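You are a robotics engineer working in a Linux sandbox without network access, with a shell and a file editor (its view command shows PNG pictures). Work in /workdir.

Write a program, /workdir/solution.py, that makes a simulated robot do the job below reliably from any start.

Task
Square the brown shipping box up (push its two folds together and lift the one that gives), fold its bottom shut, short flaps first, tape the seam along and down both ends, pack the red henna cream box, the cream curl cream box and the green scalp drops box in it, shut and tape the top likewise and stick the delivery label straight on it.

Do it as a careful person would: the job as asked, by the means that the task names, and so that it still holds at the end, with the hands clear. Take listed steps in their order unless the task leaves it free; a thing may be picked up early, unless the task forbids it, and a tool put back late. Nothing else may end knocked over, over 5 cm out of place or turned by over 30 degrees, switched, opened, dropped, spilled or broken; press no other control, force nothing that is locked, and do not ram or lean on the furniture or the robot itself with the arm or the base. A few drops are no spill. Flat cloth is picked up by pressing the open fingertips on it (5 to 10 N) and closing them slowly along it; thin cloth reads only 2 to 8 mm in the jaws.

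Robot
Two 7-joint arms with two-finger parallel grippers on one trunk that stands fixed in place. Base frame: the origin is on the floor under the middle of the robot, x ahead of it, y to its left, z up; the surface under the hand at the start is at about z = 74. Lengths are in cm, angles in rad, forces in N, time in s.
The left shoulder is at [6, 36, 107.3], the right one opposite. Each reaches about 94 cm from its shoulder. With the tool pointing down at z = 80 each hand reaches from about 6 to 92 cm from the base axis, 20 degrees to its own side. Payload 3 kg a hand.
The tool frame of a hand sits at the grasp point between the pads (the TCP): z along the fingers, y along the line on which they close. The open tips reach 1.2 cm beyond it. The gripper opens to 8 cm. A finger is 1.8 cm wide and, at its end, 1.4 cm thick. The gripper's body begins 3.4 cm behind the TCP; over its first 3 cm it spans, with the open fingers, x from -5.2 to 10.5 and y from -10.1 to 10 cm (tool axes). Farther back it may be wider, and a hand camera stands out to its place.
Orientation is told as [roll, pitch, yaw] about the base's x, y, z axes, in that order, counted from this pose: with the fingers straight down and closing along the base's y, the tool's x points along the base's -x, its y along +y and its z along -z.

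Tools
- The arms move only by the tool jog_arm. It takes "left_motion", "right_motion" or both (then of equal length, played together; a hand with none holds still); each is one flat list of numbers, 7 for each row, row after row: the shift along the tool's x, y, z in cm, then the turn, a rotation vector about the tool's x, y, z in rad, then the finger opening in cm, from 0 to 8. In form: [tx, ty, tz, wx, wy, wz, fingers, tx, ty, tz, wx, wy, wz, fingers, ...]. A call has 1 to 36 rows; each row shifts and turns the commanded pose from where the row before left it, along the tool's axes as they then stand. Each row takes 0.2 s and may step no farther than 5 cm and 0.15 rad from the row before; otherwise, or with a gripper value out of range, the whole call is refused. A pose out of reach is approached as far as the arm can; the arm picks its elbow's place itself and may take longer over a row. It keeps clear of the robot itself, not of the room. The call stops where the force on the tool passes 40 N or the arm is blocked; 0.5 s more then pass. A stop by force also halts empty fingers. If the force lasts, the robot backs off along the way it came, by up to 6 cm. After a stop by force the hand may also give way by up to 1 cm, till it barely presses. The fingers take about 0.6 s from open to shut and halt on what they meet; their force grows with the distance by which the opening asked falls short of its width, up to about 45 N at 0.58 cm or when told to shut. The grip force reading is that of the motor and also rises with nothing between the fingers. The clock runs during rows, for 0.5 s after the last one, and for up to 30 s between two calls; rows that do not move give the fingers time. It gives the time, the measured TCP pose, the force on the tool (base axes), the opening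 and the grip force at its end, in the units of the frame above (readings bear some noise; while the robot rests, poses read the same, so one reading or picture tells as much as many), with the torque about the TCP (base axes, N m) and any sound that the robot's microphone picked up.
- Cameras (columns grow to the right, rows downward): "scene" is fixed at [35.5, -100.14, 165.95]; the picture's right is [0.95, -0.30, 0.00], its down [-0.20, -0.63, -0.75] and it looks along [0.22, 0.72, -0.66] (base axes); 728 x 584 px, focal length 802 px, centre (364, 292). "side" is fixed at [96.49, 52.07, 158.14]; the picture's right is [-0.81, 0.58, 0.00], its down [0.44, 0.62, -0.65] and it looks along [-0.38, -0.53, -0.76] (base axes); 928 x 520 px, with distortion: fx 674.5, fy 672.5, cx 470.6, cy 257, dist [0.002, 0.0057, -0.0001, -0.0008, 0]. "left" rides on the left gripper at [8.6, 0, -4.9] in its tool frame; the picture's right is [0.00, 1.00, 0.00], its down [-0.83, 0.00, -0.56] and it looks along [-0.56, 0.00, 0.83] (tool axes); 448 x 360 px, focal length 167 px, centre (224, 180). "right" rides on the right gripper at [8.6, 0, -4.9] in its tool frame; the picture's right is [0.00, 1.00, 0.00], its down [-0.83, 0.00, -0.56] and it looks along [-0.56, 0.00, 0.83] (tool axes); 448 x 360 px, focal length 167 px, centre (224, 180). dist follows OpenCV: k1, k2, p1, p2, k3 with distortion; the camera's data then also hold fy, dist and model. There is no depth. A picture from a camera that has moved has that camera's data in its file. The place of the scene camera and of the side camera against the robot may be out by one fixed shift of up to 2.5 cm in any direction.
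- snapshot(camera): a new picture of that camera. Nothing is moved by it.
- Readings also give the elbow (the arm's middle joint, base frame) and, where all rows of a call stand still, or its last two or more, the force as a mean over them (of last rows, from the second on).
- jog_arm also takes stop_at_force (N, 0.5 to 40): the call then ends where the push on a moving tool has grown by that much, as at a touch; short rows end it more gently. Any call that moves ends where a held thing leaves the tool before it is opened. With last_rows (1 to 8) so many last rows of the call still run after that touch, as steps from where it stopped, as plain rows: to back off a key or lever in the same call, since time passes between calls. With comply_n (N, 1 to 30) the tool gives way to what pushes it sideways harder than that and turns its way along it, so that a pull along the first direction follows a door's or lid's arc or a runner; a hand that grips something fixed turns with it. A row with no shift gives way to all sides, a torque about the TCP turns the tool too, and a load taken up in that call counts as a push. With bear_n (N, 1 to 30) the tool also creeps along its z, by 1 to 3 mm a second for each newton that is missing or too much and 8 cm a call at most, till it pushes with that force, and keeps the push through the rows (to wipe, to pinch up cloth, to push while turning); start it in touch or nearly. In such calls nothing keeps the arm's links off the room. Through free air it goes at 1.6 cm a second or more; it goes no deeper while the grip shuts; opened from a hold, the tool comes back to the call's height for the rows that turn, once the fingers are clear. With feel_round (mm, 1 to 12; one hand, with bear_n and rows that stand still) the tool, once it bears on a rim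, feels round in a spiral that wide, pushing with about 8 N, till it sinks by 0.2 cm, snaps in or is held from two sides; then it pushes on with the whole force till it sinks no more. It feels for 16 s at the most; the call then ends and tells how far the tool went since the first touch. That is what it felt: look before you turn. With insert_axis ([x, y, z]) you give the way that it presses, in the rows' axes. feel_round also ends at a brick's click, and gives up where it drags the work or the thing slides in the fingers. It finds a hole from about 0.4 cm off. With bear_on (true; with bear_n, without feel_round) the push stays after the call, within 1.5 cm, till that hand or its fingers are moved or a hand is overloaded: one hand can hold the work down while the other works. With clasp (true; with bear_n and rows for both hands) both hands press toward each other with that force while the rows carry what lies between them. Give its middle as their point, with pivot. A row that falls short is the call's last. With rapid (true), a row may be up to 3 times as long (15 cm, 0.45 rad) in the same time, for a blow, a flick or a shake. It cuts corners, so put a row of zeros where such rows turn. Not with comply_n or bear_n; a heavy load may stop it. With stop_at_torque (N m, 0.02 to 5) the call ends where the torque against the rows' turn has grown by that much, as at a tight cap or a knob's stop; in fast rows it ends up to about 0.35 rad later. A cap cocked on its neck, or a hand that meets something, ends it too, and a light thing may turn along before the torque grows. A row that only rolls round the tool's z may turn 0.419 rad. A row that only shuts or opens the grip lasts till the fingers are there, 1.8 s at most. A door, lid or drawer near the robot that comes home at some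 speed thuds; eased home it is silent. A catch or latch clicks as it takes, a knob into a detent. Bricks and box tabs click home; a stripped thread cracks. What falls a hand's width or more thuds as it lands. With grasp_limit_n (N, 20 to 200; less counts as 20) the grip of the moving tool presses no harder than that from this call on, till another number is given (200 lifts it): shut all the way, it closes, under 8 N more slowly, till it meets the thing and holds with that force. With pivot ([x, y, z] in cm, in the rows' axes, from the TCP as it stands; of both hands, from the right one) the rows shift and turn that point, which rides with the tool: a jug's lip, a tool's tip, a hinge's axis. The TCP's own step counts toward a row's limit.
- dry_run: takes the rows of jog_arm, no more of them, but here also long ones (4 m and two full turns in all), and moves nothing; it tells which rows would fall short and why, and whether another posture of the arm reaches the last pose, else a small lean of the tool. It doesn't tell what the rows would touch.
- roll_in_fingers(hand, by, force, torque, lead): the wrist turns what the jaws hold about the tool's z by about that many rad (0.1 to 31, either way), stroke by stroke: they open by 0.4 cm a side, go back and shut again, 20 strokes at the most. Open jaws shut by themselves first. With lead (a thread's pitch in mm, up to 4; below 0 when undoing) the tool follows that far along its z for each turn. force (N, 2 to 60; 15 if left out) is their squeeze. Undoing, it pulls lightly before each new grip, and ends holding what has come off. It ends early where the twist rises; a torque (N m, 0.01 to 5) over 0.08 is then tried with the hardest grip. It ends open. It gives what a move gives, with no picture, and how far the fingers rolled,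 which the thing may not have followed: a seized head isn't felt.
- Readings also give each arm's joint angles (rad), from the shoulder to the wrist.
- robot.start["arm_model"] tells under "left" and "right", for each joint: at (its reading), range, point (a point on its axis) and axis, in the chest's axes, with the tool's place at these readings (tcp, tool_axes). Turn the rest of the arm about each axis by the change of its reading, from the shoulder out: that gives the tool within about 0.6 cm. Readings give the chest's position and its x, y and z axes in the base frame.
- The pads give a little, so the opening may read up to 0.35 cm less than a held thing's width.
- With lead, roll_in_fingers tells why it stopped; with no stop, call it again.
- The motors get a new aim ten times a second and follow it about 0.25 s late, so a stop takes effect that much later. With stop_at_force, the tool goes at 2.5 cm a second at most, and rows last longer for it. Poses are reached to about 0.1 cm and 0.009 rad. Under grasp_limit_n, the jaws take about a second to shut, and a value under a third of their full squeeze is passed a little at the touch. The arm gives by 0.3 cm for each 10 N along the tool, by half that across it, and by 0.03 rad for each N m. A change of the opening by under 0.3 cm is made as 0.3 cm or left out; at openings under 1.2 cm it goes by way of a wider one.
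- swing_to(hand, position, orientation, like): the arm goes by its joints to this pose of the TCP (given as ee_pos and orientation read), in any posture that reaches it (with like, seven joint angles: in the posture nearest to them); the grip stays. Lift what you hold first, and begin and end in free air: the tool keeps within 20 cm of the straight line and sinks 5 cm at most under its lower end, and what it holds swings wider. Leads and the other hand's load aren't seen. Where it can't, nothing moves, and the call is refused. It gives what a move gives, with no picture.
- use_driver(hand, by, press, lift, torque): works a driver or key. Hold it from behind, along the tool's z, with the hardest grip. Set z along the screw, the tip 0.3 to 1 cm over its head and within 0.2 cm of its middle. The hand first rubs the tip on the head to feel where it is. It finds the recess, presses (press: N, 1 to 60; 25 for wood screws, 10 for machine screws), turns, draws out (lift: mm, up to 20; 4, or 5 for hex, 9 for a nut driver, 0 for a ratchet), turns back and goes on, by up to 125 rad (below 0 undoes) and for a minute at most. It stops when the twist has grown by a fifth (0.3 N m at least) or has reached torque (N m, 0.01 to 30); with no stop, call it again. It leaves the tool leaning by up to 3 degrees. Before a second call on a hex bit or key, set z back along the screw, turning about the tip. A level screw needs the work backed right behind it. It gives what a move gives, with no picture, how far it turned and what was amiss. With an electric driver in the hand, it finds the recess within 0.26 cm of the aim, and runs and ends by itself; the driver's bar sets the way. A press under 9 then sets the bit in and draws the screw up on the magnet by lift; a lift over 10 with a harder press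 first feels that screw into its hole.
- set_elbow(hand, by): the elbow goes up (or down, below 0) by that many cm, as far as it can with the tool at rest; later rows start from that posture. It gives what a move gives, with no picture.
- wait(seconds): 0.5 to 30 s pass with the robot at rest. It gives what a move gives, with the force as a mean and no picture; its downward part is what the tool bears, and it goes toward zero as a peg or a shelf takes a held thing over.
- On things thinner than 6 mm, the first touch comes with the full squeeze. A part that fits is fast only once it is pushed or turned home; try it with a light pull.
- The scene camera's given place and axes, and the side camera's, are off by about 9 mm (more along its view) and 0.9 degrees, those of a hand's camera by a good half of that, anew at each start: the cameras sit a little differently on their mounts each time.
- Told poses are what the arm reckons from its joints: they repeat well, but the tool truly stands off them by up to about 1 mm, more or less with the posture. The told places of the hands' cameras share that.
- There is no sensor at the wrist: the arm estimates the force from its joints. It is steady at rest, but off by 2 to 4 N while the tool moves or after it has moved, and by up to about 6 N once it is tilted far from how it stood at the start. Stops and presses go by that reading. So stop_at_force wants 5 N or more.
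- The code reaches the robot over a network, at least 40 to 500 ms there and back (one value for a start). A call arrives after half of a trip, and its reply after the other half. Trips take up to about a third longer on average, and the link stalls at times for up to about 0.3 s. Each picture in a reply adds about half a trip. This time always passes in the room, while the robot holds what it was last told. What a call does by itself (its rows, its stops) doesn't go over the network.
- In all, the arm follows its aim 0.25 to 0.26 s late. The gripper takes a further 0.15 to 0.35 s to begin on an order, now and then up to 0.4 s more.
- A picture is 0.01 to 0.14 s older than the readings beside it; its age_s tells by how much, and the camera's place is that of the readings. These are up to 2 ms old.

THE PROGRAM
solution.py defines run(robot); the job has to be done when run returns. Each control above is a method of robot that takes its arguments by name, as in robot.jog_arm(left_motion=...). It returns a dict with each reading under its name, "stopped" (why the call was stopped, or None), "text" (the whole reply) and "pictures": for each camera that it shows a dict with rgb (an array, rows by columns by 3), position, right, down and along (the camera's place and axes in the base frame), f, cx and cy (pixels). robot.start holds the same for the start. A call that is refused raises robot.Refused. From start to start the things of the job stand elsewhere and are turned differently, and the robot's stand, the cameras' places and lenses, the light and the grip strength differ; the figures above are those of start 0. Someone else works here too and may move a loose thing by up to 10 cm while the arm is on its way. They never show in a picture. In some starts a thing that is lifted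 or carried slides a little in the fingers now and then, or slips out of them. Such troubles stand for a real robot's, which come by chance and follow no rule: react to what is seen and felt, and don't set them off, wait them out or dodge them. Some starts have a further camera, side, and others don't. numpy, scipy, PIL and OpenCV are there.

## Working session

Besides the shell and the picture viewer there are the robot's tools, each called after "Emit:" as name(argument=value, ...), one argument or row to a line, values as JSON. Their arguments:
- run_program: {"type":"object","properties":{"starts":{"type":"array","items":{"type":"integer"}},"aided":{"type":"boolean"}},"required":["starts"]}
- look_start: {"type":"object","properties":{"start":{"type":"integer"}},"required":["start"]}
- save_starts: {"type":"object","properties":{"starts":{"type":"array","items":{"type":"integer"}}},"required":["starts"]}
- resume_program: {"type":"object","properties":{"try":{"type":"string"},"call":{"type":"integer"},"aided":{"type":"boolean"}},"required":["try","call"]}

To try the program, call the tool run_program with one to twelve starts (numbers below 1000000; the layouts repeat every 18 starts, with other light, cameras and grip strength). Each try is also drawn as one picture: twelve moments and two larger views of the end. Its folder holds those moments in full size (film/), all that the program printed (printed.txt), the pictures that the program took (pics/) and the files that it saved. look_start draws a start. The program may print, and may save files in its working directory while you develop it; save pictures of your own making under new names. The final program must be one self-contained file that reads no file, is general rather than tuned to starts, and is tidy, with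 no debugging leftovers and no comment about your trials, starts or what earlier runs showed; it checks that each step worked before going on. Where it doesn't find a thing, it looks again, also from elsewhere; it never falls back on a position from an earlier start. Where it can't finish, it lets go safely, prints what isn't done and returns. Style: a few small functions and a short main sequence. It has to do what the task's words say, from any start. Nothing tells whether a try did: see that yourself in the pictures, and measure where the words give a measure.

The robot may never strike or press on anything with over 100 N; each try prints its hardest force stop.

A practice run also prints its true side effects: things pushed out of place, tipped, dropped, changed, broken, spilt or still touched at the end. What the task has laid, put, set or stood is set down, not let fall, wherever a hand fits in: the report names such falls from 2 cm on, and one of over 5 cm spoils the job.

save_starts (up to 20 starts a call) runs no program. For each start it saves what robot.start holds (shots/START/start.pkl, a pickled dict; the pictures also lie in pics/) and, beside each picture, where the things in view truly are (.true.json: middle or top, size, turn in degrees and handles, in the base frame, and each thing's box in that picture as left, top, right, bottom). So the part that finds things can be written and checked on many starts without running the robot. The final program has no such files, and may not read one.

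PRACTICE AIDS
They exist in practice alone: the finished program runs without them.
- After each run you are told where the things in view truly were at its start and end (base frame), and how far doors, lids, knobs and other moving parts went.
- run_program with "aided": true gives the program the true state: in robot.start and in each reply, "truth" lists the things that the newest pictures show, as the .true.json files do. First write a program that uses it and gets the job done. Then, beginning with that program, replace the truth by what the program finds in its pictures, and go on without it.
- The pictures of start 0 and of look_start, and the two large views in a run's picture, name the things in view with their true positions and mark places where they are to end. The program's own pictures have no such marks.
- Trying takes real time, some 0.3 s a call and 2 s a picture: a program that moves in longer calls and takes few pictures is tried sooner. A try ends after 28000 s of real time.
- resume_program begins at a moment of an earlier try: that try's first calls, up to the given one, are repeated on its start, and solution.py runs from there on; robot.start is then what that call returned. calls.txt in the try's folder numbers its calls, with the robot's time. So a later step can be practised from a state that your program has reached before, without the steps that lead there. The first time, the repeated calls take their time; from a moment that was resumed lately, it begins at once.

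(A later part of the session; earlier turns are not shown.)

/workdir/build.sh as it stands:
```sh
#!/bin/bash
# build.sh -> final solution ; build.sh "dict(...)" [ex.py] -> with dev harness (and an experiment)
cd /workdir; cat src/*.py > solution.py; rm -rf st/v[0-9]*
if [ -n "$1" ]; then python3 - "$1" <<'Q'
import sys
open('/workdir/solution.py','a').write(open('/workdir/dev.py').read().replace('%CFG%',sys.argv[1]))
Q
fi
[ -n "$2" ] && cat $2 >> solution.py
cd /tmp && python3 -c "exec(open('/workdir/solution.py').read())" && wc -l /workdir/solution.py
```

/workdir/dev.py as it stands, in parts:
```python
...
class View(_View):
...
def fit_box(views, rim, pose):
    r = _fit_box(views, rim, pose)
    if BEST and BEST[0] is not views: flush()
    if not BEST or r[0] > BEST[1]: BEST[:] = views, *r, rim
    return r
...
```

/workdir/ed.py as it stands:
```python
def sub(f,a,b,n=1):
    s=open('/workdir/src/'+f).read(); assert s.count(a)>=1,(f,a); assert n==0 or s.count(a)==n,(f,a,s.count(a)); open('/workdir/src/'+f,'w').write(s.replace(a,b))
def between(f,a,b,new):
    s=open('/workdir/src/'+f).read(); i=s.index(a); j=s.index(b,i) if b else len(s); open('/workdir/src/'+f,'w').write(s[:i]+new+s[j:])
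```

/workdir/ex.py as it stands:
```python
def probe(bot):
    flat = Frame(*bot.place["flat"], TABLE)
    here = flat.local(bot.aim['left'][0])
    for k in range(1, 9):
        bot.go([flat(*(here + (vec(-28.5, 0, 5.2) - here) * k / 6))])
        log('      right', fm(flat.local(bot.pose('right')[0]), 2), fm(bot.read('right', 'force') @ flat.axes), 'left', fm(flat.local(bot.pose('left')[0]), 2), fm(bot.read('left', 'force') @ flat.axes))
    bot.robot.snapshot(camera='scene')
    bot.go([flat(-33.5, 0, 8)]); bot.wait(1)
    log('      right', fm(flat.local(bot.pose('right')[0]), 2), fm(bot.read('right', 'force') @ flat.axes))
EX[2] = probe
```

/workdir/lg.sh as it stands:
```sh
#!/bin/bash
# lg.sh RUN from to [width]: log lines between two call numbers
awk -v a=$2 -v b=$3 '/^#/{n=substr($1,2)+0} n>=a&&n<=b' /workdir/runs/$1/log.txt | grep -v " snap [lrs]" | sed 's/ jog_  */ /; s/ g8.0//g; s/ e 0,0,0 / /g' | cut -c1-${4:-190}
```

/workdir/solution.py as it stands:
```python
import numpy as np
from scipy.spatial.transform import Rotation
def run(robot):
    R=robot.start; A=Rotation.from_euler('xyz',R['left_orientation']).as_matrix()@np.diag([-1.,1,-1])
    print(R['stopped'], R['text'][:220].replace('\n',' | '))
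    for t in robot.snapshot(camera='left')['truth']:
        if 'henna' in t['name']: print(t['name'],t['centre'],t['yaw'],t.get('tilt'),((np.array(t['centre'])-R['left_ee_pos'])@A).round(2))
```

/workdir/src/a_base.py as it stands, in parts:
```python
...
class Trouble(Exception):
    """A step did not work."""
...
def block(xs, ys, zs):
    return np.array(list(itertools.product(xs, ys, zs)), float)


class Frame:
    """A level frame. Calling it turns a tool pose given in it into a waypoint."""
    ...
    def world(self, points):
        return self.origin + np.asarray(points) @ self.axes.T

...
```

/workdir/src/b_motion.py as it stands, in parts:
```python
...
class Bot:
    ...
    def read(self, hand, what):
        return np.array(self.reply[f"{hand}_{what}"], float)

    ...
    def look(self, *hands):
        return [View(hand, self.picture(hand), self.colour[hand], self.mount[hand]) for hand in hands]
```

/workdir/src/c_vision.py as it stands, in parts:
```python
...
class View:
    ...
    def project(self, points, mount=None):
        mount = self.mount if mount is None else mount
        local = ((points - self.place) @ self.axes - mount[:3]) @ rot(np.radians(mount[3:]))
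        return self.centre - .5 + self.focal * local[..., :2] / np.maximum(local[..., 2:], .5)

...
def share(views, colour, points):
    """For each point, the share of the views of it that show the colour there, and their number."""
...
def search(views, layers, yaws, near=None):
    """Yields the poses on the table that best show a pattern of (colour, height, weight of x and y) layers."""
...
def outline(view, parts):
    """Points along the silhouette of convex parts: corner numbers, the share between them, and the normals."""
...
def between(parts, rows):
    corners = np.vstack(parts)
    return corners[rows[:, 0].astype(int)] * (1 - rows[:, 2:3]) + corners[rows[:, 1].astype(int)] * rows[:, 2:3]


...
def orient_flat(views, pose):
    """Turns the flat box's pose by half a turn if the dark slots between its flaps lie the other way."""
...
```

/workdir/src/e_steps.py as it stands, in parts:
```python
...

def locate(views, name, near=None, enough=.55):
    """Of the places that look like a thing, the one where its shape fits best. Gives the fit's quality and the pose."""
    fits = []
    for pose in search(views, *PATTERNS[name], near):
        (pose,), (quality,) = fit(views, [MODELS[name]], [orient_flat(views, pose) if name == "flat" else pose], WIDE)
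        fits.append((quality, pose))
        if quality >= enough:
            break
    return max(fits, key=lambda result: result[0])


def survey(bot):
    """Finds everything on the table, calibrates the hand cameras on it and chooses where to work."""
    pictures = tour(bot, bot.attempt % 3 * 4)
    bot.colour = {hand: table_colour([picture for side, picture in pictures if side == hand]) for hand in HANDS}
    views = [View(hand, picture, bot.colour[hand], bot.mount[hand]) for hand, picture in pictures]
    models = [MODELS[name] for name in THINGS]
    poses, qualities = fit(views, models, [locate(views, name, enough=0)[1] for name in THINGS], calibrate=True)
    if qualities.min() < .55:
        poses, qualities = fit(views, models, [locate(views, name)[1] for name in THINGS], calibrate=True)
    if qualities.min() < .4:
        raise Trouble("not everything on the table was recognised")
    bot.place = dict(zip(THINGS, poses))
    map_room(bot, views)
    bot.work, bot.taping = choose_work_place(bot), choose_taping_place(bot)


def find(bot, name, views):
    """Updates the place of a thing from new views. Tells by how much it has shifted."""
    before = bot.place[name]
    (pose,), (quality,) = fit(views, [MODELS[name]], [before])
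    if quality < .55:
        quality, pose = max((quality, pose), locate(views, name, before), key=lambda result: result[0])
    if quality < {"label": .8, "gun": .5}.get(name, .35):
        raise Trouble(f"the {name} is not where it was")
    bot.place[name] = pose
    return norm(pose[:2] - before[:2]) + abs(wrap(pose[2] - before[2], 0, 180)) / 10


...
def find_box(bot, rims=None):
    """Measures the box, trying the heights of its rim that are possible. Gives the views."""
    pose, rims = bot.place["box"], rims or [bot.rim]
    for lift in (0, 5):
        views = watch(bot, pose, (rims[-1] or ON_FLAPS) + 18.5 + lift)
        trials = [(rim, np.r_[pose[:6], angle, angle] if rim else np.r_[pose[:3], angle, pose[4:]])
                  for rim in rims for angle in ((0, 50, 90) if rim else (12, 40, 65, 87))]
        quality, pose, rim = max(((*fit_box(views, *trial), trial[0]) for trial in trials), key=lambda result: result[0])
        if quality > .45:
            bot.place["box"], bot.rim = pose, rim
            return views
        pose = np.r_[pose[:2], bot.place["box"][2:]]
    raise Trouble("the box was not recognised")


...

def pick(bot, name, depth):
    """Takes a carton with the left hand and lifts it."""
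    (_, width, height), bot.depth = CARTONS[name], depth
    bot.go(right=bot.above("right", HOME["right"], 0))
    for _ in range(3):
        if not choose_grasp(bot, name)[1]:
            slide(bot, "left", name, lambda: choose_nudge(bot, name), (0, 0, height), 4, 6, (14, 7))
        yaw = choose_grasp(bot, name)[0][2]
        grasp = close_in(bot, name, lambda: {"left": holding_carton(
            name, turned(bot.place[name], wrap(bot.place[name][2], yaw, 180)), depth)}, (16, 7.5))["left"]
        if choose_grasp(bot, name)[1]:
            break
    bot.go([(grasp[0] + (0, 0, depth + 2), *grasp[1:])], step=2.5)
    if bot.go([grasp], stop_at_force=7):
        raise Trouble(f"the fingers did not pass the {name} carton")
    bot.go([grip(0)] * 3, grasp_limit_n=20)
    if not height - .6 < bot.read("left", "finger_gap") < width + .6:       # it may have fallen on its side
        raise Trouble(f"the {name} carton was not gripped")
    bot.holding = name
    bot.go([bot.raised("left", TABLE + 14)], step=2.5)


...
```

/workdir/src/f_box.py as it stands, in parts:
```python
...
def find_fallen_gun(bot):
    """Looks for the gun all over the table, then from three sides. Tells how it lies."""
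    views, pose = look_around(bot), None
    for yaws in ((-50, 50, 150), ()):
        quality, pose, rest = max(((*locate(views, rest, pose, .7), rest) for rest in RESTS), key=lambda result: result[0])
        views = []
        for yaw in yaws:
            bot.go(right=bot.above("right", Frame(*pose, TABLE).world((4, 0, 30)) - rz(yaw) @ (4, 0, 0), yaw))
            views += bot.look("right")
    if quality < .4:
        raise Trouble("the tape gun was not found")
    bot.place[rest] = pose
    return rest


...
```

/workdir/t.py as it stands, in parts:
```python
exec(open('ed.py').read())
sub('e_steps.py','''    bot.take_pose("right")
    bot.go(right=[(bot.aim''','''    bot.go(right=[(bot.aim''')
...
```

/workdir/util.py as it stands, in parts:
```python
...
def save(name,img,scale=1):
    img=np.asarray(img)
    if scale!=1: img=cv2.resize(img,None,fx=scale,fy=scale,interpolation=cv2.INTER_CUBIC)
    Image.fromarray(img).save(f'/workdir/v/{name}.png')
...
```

```bash
cd /workdir && grep -h "pack_carton.* H " runs/09[016]_*/log.txt runs/100_*/log.txt runs/08[269]_*/log.txt | grep -o "H [-0-9.,]* t[0-9]*" | sort | uniq -c | sort -k1,1nr | awk '{printf "%s:%s%s  ", $1,$3,$4}' | cut -c1-2500; echo; ls runs/105_start209/pics | tail -2; ls runs/104_start209/pics | tail -2
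```

```text
35:2.7,0,1.4t0  27:2.6,0,1.3t0  26:2.7,0,1.3t0  21:2.7,0,1.5t0  20:2.6,0,1.4t0  18:2.7,0.1,1.3t0  18:2.8,0,1.3t0  16:2.8,0,1.4t0  14:2.6,0,1.2t0  14:2.8,0,1.5t0  13:2.7,0,1.4t4  13:2.9,0,1.3t0  13:2.9,0,1.4t0  12:2.6,0,1.5t0  12:2.7,0,1.5t4  12:2.7,0.1,1.4t0  11:2.7,0,1.2t0  10:2.5,0,1.4t0  10:2.8,0.1,1.3t0  9:2.7,0,1.3t14  9:2.7,0,1.4t14  9:2.8,0,1.2t0  8:2.5,0,1.3t0  8:2.7,-0.1,1.3t0  8:2.8,0.1,1.4t0  7:2.6,0,1.3t14  7:2.6,0.1,1.4t0  7:2.8,0,1.3t14  6:2.7,0,1.3t1  6:2.8,0,1.4t14  6:2.8,0,1.5t4  6:2.9,0,1.2t0  6:2.9,0,1.5t0  5:2.5,0,1.2t0  5:2.5,0,1.5t0  5:2.6,-0.1,1.3t0  5:2.6,-0.1,1.4t0  5:2.6,0,1.4t4  5:2.6,0.1,1.3t0  5:2.6,0.1,1.5t0  5:2.8,0.1,1.5t0  4:2.6,0,1.4t14  4:2.6,0,1.5t4  4:2.7,-0.1,1.4t0  4:2.7,-0.1,1.5t0  4:2.9,0,1.1t0  3:2.5,-0.1,1.3t0  3:2.5,0,1.5t4  3:2.6,0,1.4t1  3:2.7,0,1.6t1  3:2.7,0.1,1.3t1  3:2.7,0.1,1.3t14  3:2.7,0.1,1.5t0  3:2.8,0,1.2t14  3:2.8,0,1.4t1  3:2.8,0,1.6t4  3:2.8,0.1,1.2t0  3:2.8,0.1,1.3t14  3:2.8,0.1,1.4t4  3:2.8,0.1,1.5t4  3:2.9,-0.1,1.2t0  3:2.9,-0.1,1.5t0  3:2.9,0,1.4t14  3:2.9,0,1.6t4  3:2.9,0.1,1.3t14  3:2.9,0.1,1.4t0  3:2.9,0.1,1.4t14  3:3.0,0.1,1.3t0  2:2.4,0,1.4t14  2:2.4,0.1,1.4t2  2:2.5,0,1.4t14  2:2.5,0,1.4t2  2:2.5,0,1.5t14  2:2.5,0.1,1.4t14  2:2.6,-0.1,1.2t0  2:2.6,-0.1,1.3t4  2:2.6,-0.1,1.4t4  2:2.6,0,1.2t14  2:2.6,0,1.6t4  2:2.6,0,1.7t5  2:2.7,-0.1,1.2t1  2:2.7,-0.1,1.5t4  2:2.7,0,1.2t14  2:2.7,0,1.3t4  2:2.7,0,1.4t1  2:2.7,0.1,1.5t4  2:2.7,0.1,1.6t0  2:2.8,-0.1,1.2t0  2:2.8,-0.1,1.3t14  2:2.8,0,1.3t104  2:2.8,0,1.4t4  2:2.8,0,1.6t5  2:2.8,0.1,1.1t0  2:2.9,-0.1,1.3t0  2:2.9,-0.1,1.4t0  2:2.9,0,1.3t14  2:2.9,0,1.4t4  2:2.9,0,1.5t14  2:2.9,0,1.5t4  2:2.9,0,1.6t0  2:2.9,0.1,1.3t0  2:3.0,0,1.3t0  2:3.0,0,1.4t0  2:3.0,0.1,1.4t4  2:3.1,0.1,1.4t0  1:-0.8,3.2,20.8t90  1:2.4,-0.1,1.3t0  1:2.4,-0.3,23.5t0  1:2.4,0,1.3t0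  1:2.4,0,1.3t14  1:2.4,0,1.7t4  1:2.5,-0.1,1.4t0  1:2.5,0,1.3t1  1:2.5,0,1.7t4  1:2.5,0.1,1.2t0  1:2.5,0.1,1.4t0  1:2.5,0.1,1.5t14  1:2.6,-0.1,1.4t1  1:2.6,-0.1,1.6t0  1:2.6,-0.1,17.8t1  1:2.6,0,1.2t1  1:2.6,0,1.3t1  1:2.6,0,1.3t4  1:2.6,0,1.4t2  1:2.6,0,1.5t1  1:2.6,0,1.6t0  1:2.6,0,1.8t3  1:2.6,0.1,1.2t0  1:2.6,0.1,1.3t1  1:2.6,0.1,1.4t1  1:2.6,0.1,1.4t14  1:2.6,0.1,1.5t4  1:2.6,0.1,1.6t0  1:2.6,0.1,1.6t4  1:2.7,-0.1,1.3t1  1:2.7,-0.1,1.4t14  1:2.7,-0.1,1.4t4  1:2.7,-0.1,1.6t0  1:2.7,0,1.2t90  1:2.7,0,1.5t15  1:2.7,0,1.6t0  1:2.7,0,1.6t2  1:2.7,0,1.7t0  1:2.7,0,1.7t1  1:2.7,0,1.8t5  1:2.7,0,1.8t6  1:2.7,0.1,1.2t0  1:2.7,0.1,1.3t2  1:2.7,0.1,1.4t1  1:2.7,0.1,1.4t14  1:2.7,0.1,1.6t4  1:2.7,0.1,1.7t

322_left.json
322_left.png
323_left.json
323_left.png
```

```bash
cd /workdir && cat > off.py <<'E'
"""exec me: load(run) -> function view(name) with the survey's calibration"""
import glob, json, sys, types
exec(''.join(open(f).read() for f in sorted(glob.glob('/workdir/src/*.py'))))
from PIL import Image, ImageDraw
def picture(f):
    c=json.load(open(f[:-3]+'json')); c['rgb']=np.array(Image.open(f).convert('RGB'))
    r,d,a=(vec(*c[k]) for k in ('right','down','along')); X=-.83*d-.56*a; Z=-.56*d+.83*a
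    c['fingertips']=vec(*c['position'])+X*(1-8.6)+Z*(1.2+4.9); return f.split('_')[-1][:-4],c
def load(run):
    d='/workdir/runs/'+run; n=sum('snapshot' in l for l in open(d+'/calls.txt')); P=sorted(glob.glob(d+'/pics/*.png'))[-n:]
    bot=types.SimpleNamespace(attempt=0,mount={h:np.zeros(6) for h in HANDS},rim=None)
    global tour; tour=lambda b,l:[picture(f) for f in P[:10]]
    survey(bot)
    def view(tag):
        h,c=picture([f for f in P if f.split('/')[-1].startswith(str(tag))][0]); v=View(h,c,bot.colour[h],bot.mount[h]); v.raw=c['rgb']; return v
    return bot,view
def draw(v,name,pose):
    im=Image.fromarray(v.raw); D=ImageDraw.Draw(im); parts=MODELS[name][1](pose)
    for x,y in v.project(between(parts,outline(v,parts))): D.ellipse((x-1,y-1,x+1,y+1),fill='yellow')
    return im
E
python3 - <<'E'
exec(open('/workdir/off.py').read())
bot,view=load('103_start209'); bot.place['red']=vec(45.5,21,0)
S=Image.new('RGB',(448*3,360*2))
for i,t in enumerate((303,305,308,311,313)):
    v=view(t); b=bot.place['red']; (p,),(q,)=fit([v],[MODELS['red']],[b])
    d=find(bot,'red',[v]); print(t,p.round(2),round(q,2),bot.place['red'].round(2),round(d,2), fit([v],[MODELS['red']],[vec(43.8,19.1,-88)]))
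    S.paste(draw(v,'red',bot.place['red']),(448*(i%3),360*(i//3)))
S.save('/workdir/x.png')
E
```

```text
303 [45.51 20.68  0.05] 0.01 [ 37.14  14.73 -89.57] 19.41 ([array([ 43.8,  19.1, -88. ])], array([0.]))
305 [ 36.73  14.72 -89.19] 0.01 [ 43.32  16.   -88.78] 6.38 ([array([ 43.2590568 ,  18.85105126, -88.70971734])], array([0.60952381]))
308 [ 43.95  17.34 -88.35] 0.67 [ 43.95  17.34 -88.35] 1.52 ([array([ 43.89189273,  19.17237256, -88.28526333])], array([1.]))
311 [ 43.92  17.33 -88.3 ] 0.65 [ 43.92  17.33 -88.3 ] 0.03 ([array([ 43.87286363,  19.06361211, -88.27072059])], array([1.]))
313 [ 43.96  17.34 -88.15] 0.6 [ 43.96  17.34 -88.15] 0.06 ([array([ 43.87615713,  19.22215835, -87.83877147])], array([0.96078431]))
```

View /workdir/x.png

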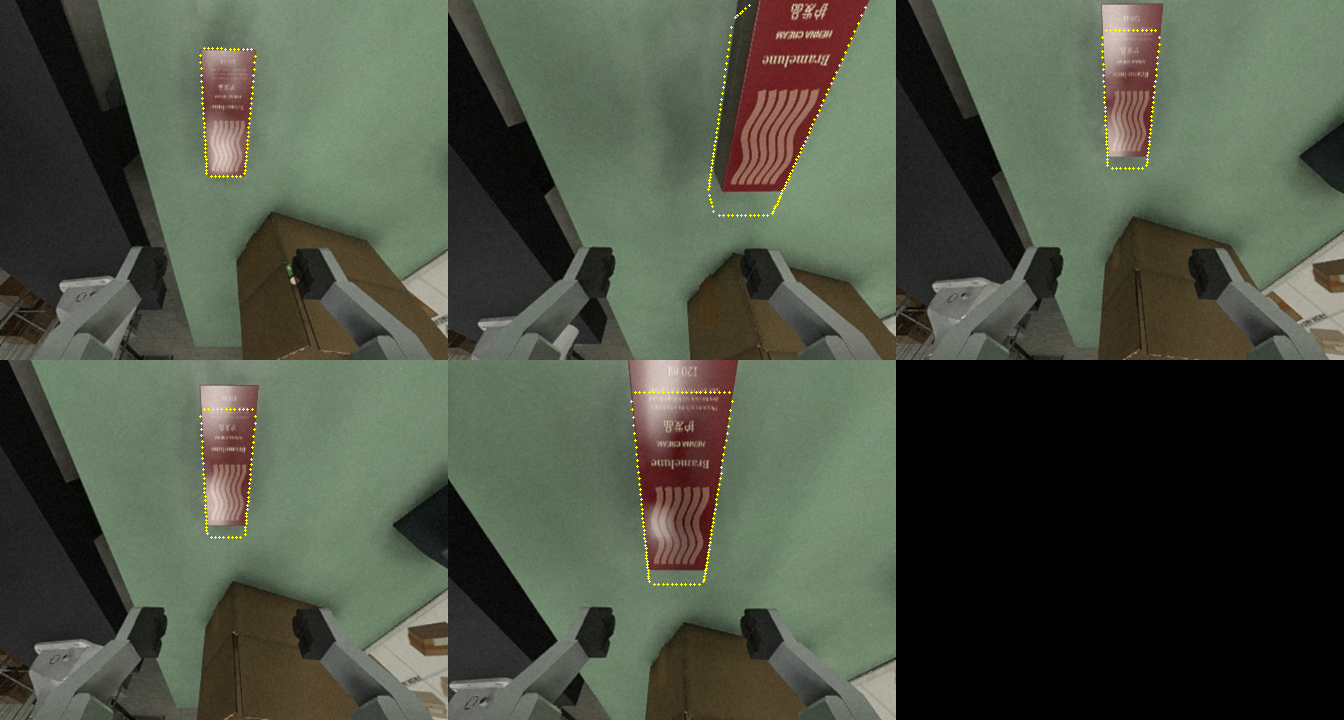

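```bash
cd /workdir && python3 - <<'E'
exec(open('ed.py').read())
between('e_steps.py', 'def locate(views, name', 'def survey(bot)', '''def best(fits, enough=1.):
    """The first of the fits (quality, ...) that is good enough, or else the best."""
    tried = []
    for result in fits:
        tried.append(result)
        if result[0] >= enough:
            break
    return max(tried, key=lambda result: result[0])


def fit_thing(views, name, guess, reaches=WIDE[1:]):
    (pose,), (quality,) = fit(views, [MODELS[name]], [guess], reaches)
    return quality, pose


def locate(views, name, near=None, enough=.55):
    """Of the places that look like a thing, the one where its shape fits best. Gives the fit's quality and the pose."""
    return best((fit_thing(views, name, orient_flat(views, pose) if name == "flat" else pose, WIDE)
                 for pose in search(views, *PATTERNS[name], near)), enough)


def settle(views, name, guess):
    """Fits a thing near a guess. A carton's long sides alone may hold a fit, so places along its length are tried too."""
    shifts = (0, 1, -1, 2, -2, 3, -3, 4, -4, 5, -5) if name in CARTONS else (0,)
    return best((fit_thing(views, name, guess + rz(guess[2]) @ (shift, 0, 0)) for shift in shifts), .9)


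''')
sub('e_steps.py', '''    (pose,), (quality,) = fit(views, [MODELS[name]], [before])
    if quality < .55:
        quality, pose = max((quality, pose), locate(views, name, before), key=lambda result: result[0])
''', '''    quality, pose = settle(views, name, before)
    if quality < (.8 if name in CARTONS else .55):
        found = locate(views, name, before)
        quality, pose = best([(quality, pose), found, settle(views, name, found[1])])
''')
sub('e_steps.py', '''        quality, pose, rim = max(((*fit_box(views, *trial), trial[0]) for trial in trials), key=lambda result: result[0])''',
 '''        quality, pose, rim = best((*fit_box(views, *trial), trial[0]) for trial in trials)''')
sub('f_box.py', '''max(((*locate(views, rest, pose, .7), rest) for rest in RESTS), key=lambda result: result[0])''', '''best((*locate(views, rest, pose, .7), rest) for rest in RESTS)''')
E
grep -n "best" src/*.py | cut -c1-150
cat > tfind.py <<'E'
exec(open('/workdir/off.py').read())
import time
rng=np.random.default_rng(0); rows=[]
def old_find(bot,name,views):
    before=bot.place[name]; q,p=fit_thing(views,name,before)
    if q<.55: q,p=best([(q,p),locate(views,name,before)])
    if q<.35: raise Trouble()
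    bot.place[name]=p
for run in sys.argv[1:]:
    bot,view=load(run)
    for f in sorted(glob.glob(f'/workdir/runs/{run}/pics/*left.png'))[6:]:
        h,c=picture(f); z=c['position'][2]
        if abs(c['along'][2]+.83)>.02 or not(88.5<z<90.5 or 97.3<z<98.8): continue
        v=view(f.split('/')[-1]); X=-.83*vec(*c['down'])-.56*vec(*c['along']); g=vec(*(vec(*c['position'])+X*(2.65-8.6))[:2],np.degrees(np.arctan2(-X[1],-X[0])))
        q,ref,name=best([(*fit_thing([v],n,g),n) for n in CARTONS],2)
        if q<.5 or norm(ref[:2]-g[:2])>.6: continue
        o=[]
        for k in range(7):
            guess=ref+rz(ref[2])@(0 if k==0 else rng.choice((-1,1))*rng.uniform(.8,7),rng.normal(0,.4),rng.normal(0,1))*(1 if k else .3); e=[]
            for F in (old_find,find):
                bot.place[name]=guess; t=time.time()
                try: F(bot,name,[v]); e.append(norm((bot.place[name]-ref)[:2]))
                except Trouble: e.append(99)
            o.append(e); rows.append((k,z,q,*e,time.time()-t))
        o=np.array(o)
        if (o[:,1]>.5).any(): print(run,f[-12:],name,'z%.0f q%.2f'%(z,q),o[:,1].round(1))
R=np.array(rows); print(len(R),'old bad',(R[:,3]>.5).mean().round(3),'new bad',(R[:,4]>.5).mean().round(3),'unmoved bad',(R[R[:,0]==0,3:5]>.4).sum(0),'t',R[:,5].mean().round(2),R[:,5].max().round(2),'q pct',np.percentile(R[:,2],(0,10,25,50)).round(2))
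E
(timeout 560 python3 tfind.py 103_start206 103_start207 103_start208 103_start209 103_start210 103_start211 > t1.txt 2>&1 &  timeout 560 python3 tfind.py 099_start200 099_start201 099_start202 099_start203 099_start204 099_start205 > t2.txt 2>&1; wait); cat t1.txt t2.txt | cut -c1-150 | tail -40
```

```text
src/c_vision.py:75:    """Yields the poses on the table that best show a pattern of (colour, height, weight of x and y) layers."""
src/c_vision.py:83:    best = np.max(scores, 0) * (GRID[..., 0] < 96 if near is None else norm(GRID - near[:2], axis=-1) < 16)
src/c_vision.py:85:        cell = np.unravel_index(best.argmax(), best.shape)
src/c_vision.py:87:        best[norm(GRID - GRID[cell], axis=-1) < 7] = 0
src/d_plan.py:155:    best = (cost + abs(poses[:, 2] - WRIST["left"]) / 1000).argmin()
src/d_plan.py:156:    return poses[best], cost[best] < .3
src/e_steps.py:18:def best(fits, enough=1.):
src/e_steps.py:19:    """The first of the fits (quality, ...) that is good enough, or else the best."""
src/e_steps.py:34:    """Of the places that look like a thing, the one where its shape fits best. Gives the fit's quality and the pose."""
src/e_steps.py:35:    return best((fit_thing(views, name, orient_flat(views, pose) if name == "flat" else pose, WIDE)
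src/e_steps.py:42:    return best((fit_thing(views, name, guess + rz(guess[2]) @ (shift, 0, 0)) for shift in shifts), .9)
src/e_steps.py:67:        quality, pose = best([(quality, pose), found, settle(views, name, found[1])])
src/e_steps.py:104:        quality, pose, rim = best((*fit_box(views, *trial), trial[0]) for trial in trials)
src/f_box.py:163:        quality, pose, rest = best((*locate(views, rest, pose, .7), rest) for rest in RESTS)
103_start209 311_left.png red z98 q0.65 [1.7 1.7 1.7 1.7 1.7 1.7 1.7]
103_start209 313_left.png red z90 q0.53 [1.9 1.9 2.  1.9 1.9 1.9 1.9]
378 old bad 0.587 new bad 0.037 unmoved bad [1 2] t 0.11 0.76 q pct [0.53 0.87 0.95 1.  ]
099_start205 290_left.png cream z90 q1.00 [0.  0.  0.  0.  0.  2.4 0. ]
434 old bad 0.569 new bad 0.002 unmoved bad [0 0] t 0.11 0.68 q pct [0.72 0.91 0.99 1.  ]
```

```bash
cd /workdir && sed -i 's/\bbest(/best_fit(/g' src/e_steps.py src/f_box.py; grep -H "^XX" runs/08[2-9]_*/log.txt runs/09*/log.txt runs/100*/log.txt | grep -v "slipped\|passed its" | sed 's/runs.//; s/.log.txt:XX.*Trouble/ /' | cut -c1-120; ./lg.sh 100_start202 43 58 170 | grep -v "tour"
```

```text
082_start63 ('stopped in row 18 (left hand): the arm was blocked (forearm on something outside); the commanded pose is n
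082_start63 ('stopped in row 19 (left hand): the arm was blocked (forearm on something outside); the commanded pose is n
086_start13 ('a pose is out of reach')
086_start13 ('a pose is out of reach')
086_start13 ('the green carton was not gripped')
086_start13 ('a pose is out of reach')
086_start13 ('a pose is out of reach')
086_start73 ('a pose is out of reach')
086_start73 ('a pose is out of reach')
086_start73 ('a pose is out of reach')
086_start73 ('a pose is out of reach')
086_start74 ('a pose is out of reach')
086_start74 ('a pose is out of reach')
086_start74 ('a pose is out of reach')
087_start82/log.txt:XX go:1502 <- square_up:894 SystemError()
088_start74 ('the gun upside down is not where it was')
089_start74 ('something lies beside the flap')
089_start74 ('something lies beside the flap')
089_start78 ('the fingers did not pass the red carton')
089_start80 ('the fingers did not pass the cream carton')
089_start99 ('the long flaps jammed')
089_start99 ('the long flaps jammed')
089_start99 ('the long flaps jammed')
089_start99 ('the long flaps jammed')
089_start99 ('the long flaps jammed')
090_start106 ('the fingers did not pass the red carton')
090_start74 ('the fingers did not pass the green carton')
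090_start99 ('the green carton was not gripped')
091_start126 ('the fingers did not pass the red carton')
100_start202 ('the cream carton was not gripped')
    fit flat 53.7,-28.0,-82.6 q0.86 err 0.11,-0.07,0.15 t0.2
    fit flat 53.7,-28.0,-82.6 q0.86 err 0.11,-0.06,0.15 t0.1
    fit green 67.0,22.8,-37.5 q0.91 err -0.07,0.16,0.50 t0.1
    fit green 67.0,22.8,-37.5 q0.91 err -0.07,0.16,0.51 t0.1
    fit cream 67.1,8.4,22.5 q0.87 err -0.02,0.12,0.48 t0.1
    fit cream 67.1,8.4,22.5 q0.86 err -0.02,0.12,0.55 t0.1
    fit red 68.3,-2.8,-18.6 q0.81 err 0.03,0.09,0.37 t0.1
    fit red 68.3,-2.8,-18.6 q0.81 err 0.03,0.10,0.37 t0.1
#47 pick:796 |r 48.0,-48.0,108.0 F 1,2,0
#48 close_in:751 |l 56.0,8.0,104.0 F -1,-1,0
#49 close_in:754 |l 64.6,7.3,92.9 e 0,-0.1,0 F -1,-0,0 g6.4
    fit cream 67.0,8.4,22.3 q1.00 err -0.12,0.10,0.29 t0.0
#51 close_in:754 |l 64.6,7.3,84.5 e 0,-0.1,0 F -2,-1,1 g6.4
    fit cream 66.9,8.4,22.3 q1.00 err -0.19,0.06,0.33 t0.0
#53 pick:805 |l 64.5,7.3,79.8 e 0,-0.1,0 F -1,0,1 g6.4
#54 pick:806 |l 64.6,7.3,77.0 e 0.1,-0.1,0.1 F 0,-1,2 g6.4
#55 pick:808 |l 64.6,7.3,77.0 e 0.1,0,0 F 0,-1,2 g0.0/14
XX pick:810 <- clear_zone:840 <- make_room:853 Trouble('the cream carton was not gripped')
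#57 let_go:1359 |l 64.6,7.3,76.9 e 0.1,0,0 F 0,-1,2 g1.2 |r 48.0,-48.0,108.0 F 1,-0,-1
#58 let_go:1361 |l 64.5,7.3,81.9 e 0.1,0,0 F 0,0,-1 g1.2 |r 48.0,-47.9,113.0 e 0,0.1,0 F 1,0,-1
```

```bash
cd /workdir && python3 - <<'E'
import glob
from PIL import Image
F=[sorted(glob.glob(f'runs/{r}/pics/*left.png'))[-1] for r in ('106_start209','105_start209','101_start200')]
S=Image.new('RGB',(448*3,360))
for i,f in enumerate(F): S.paste(Image.open(f),(448*i,0))
S.save('x.png'); print(F)
E
```

```text
['runs/106_start209/pics/319_left.png', 'runs/105_start209/pics/322_left.png', 'runs/101_start200/pics/312_left.png']
```

View /workdir/x.png

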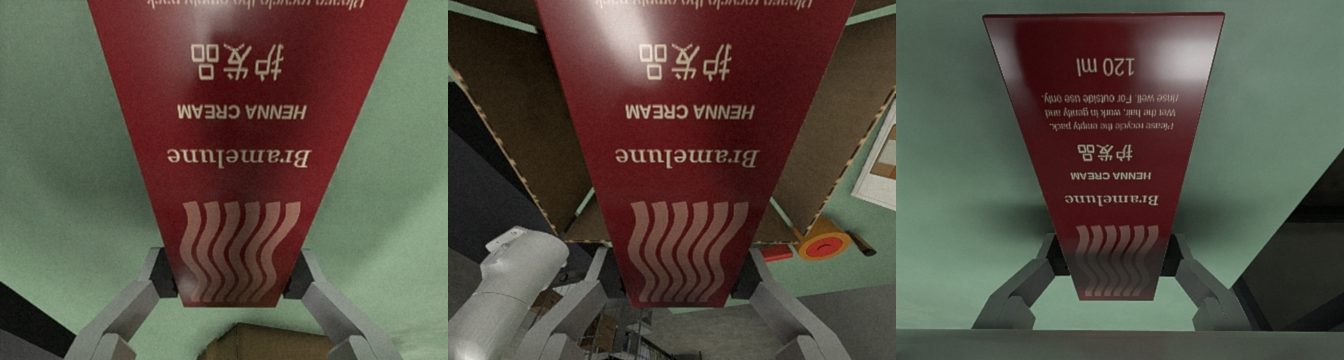

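```bash
cd /workdir && python3 - <<'E'
exec(open('ed.py').read())
sub('e_steps.py', '''def pick(bot, name, depth):''', '''def off_centre(bot, name):
    """Whether the table shows where either end of the carton in the jaws should be."""
    (length, _, height), (view,) = CARTONS[name], bot.look("left")
    view.limit[1] = len(view.rgb) - 4       # one end lies beyond the fingers
    ends = block((1 - length / 2, length / 2 - 1), np.linspace(-1.2, 1.2, 9), (height,))
    return share([view], "table", Frame(*bot.place[name], TABLE).world(ends))[0].reshape(2, -1).mean(1).max() > .7


def pick(bot, name, depth):''')
sub('e_steps.py', '''        raise Trouble(f"the {name} carton was not gripped")
''', '''        raise Trouble(f"the {name} carton was not gripped")
    if bot.attempt < 4 and off_centre(bot, name):                           # glare must not hold the job up for good
        raise Trouble(f"the {name} carton is not gripped where it should be")
''')
E
python3 - <<'E'
exec(open('/workdir/off.py').read())
for run,f,true in (('103_start209','106_start209',vec(43.8,19.1,-88)),('099_start200','101_start200',vec(44.5,32.7,0))):
    bot,view=load(run); h,c=picture(sorted(glob.glob(f'/workdir/runs/{f}/pics/*left.png'))[-1]); print(c['f'],c.get('dist'))
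    bot.look=lambda h:[View(h,c,bot.colour[h],bot.mount[h])]
    o=[]
    for s in (-5,-4,-3,-2,-1.5,-1,-.5,0,.5,1,1.5,2,3,4,5):
        bot.place['red']=true+rz(true[2])@(s,0,0); o.append('%g:%d'%(s,off_centre(bot,'red')))
    print(run,*o)
E
```

```text
167.0 None
103_start209 -5:0 -4:0 -3:0 -2:0 -1.5:0 -1:0 -0.5:0 0:0 0.5:0 1:1 1.5:1 2:1 3:0 4:0 5:0
167.0 None
099_start200 -5:0 -4:0 -3:0 -2:0 -1.5:0 -1:0 -0.5:0 0:0 0.5:0 1:1 1.5:1 2:1 3:1 4:1 5:1
```

```bash
cd /workdir && python3 - <<'E'
import glob,re,numpy as np
R={}
for f in glob.glob('runs/0[89]*/log.txt')+glob.glob('runs/100*/log.txt'):
    for l in open(f):
        m=re.match(r'    fit (\w+) \S+ q(\S+) err (\S+)',l)
        if m: e=[float(x) for x in m[3].split(',')]; R.setdefault(m[1],[]).append((float(m[2]),np.hypot(*e[:2]),abs(e[2]),f[5:17]))
for n,v in R.items():
    a=np.array([x[:3] for x in v]); g=a[:,1]<.6
    print(n,len(a),'good q pct',np.percentile(a[g,0],(0,2,10,50)).round(2),'| bad with q>.5:',[(x[0],round(x[1],1),x[3]) for x in v if x[1]>=.8 and x[0]>.5][:14])
E
```

```text
green 322 good q pct [0.27 0.45 0.63 0.9 ] | bad with q>.5: [(0.6, np.float64(1.2), '086_start82/'), (0.94, np.float64(1.3), '090_start99/'), (0.65, np.float64(0.8), '082_start61/'), (0.61, np.float64(1.2), '089_start82/'), (0.82, np.float64(1.0), '086_start13/')]
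cream 406 good q pct [0.28 0.42 0.64 1.  ] | bad with q>.5: [(0.69, np.float64(0.9), '086_start82/')]
red 515 good q pct [0.24 0.4  0.56 0.96] | bad with q>.5: [(0.51, np.float64(2.6), '086_start78/'), (0.58, np.float64(3.3), '086_start78/'), (0.53, np.float64(3.3), '086_start78/'), (0.68, np.float64(1.8), '086_start78/'), (0.56, np.float64(4.9), '082_start70/'), (0.84, np.float64(0.9), '082_start70/'), (0.53, np.float64(0.8), '096_start131')]
flat 622 good q pct [0.35 0.45 0.51 0.72] | bad with q>.5: [(0.59, np.float64(0.8), '091_start132')]
label 158 good q pct [0.34 0.37 0.57 1.  ] | bad with q>.5: [(0.52, np.float64(0.9), '089_start89/'), (0.55, np.float64(2.5), '096_start152'), (0.68, np.float64(0.9), '082_start58/')]
gun 415 good q pct [0.37 0.59 0.72 0.83] | bad with q>.5: [(0.61, np.float64(0.9), '089_start90/'), (0.87, np.float64(0.8), '082_start69/'), (0.54, np.float64(0.9), '091_start126'), (0.52, np.float64(1.0), '091_start127'), (0.69, np.float64(1.0), '091_start132'), (0.79, np.float64(1.0), '096_start165'), (0.68, np.float64(1.4), '090_start106'), (0.66, np.float64(1.2), '096_start152')]
```

```bash
cd /workdir && ./build.sh && cp -r src bak/src_107; md5sum solution.py; awk 'length>140' solution.py | wc -l
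```

```text
1420 /workdir/solution.py
537463ab8b50d3a875179368e2ed2cc9  solution.py
1
```

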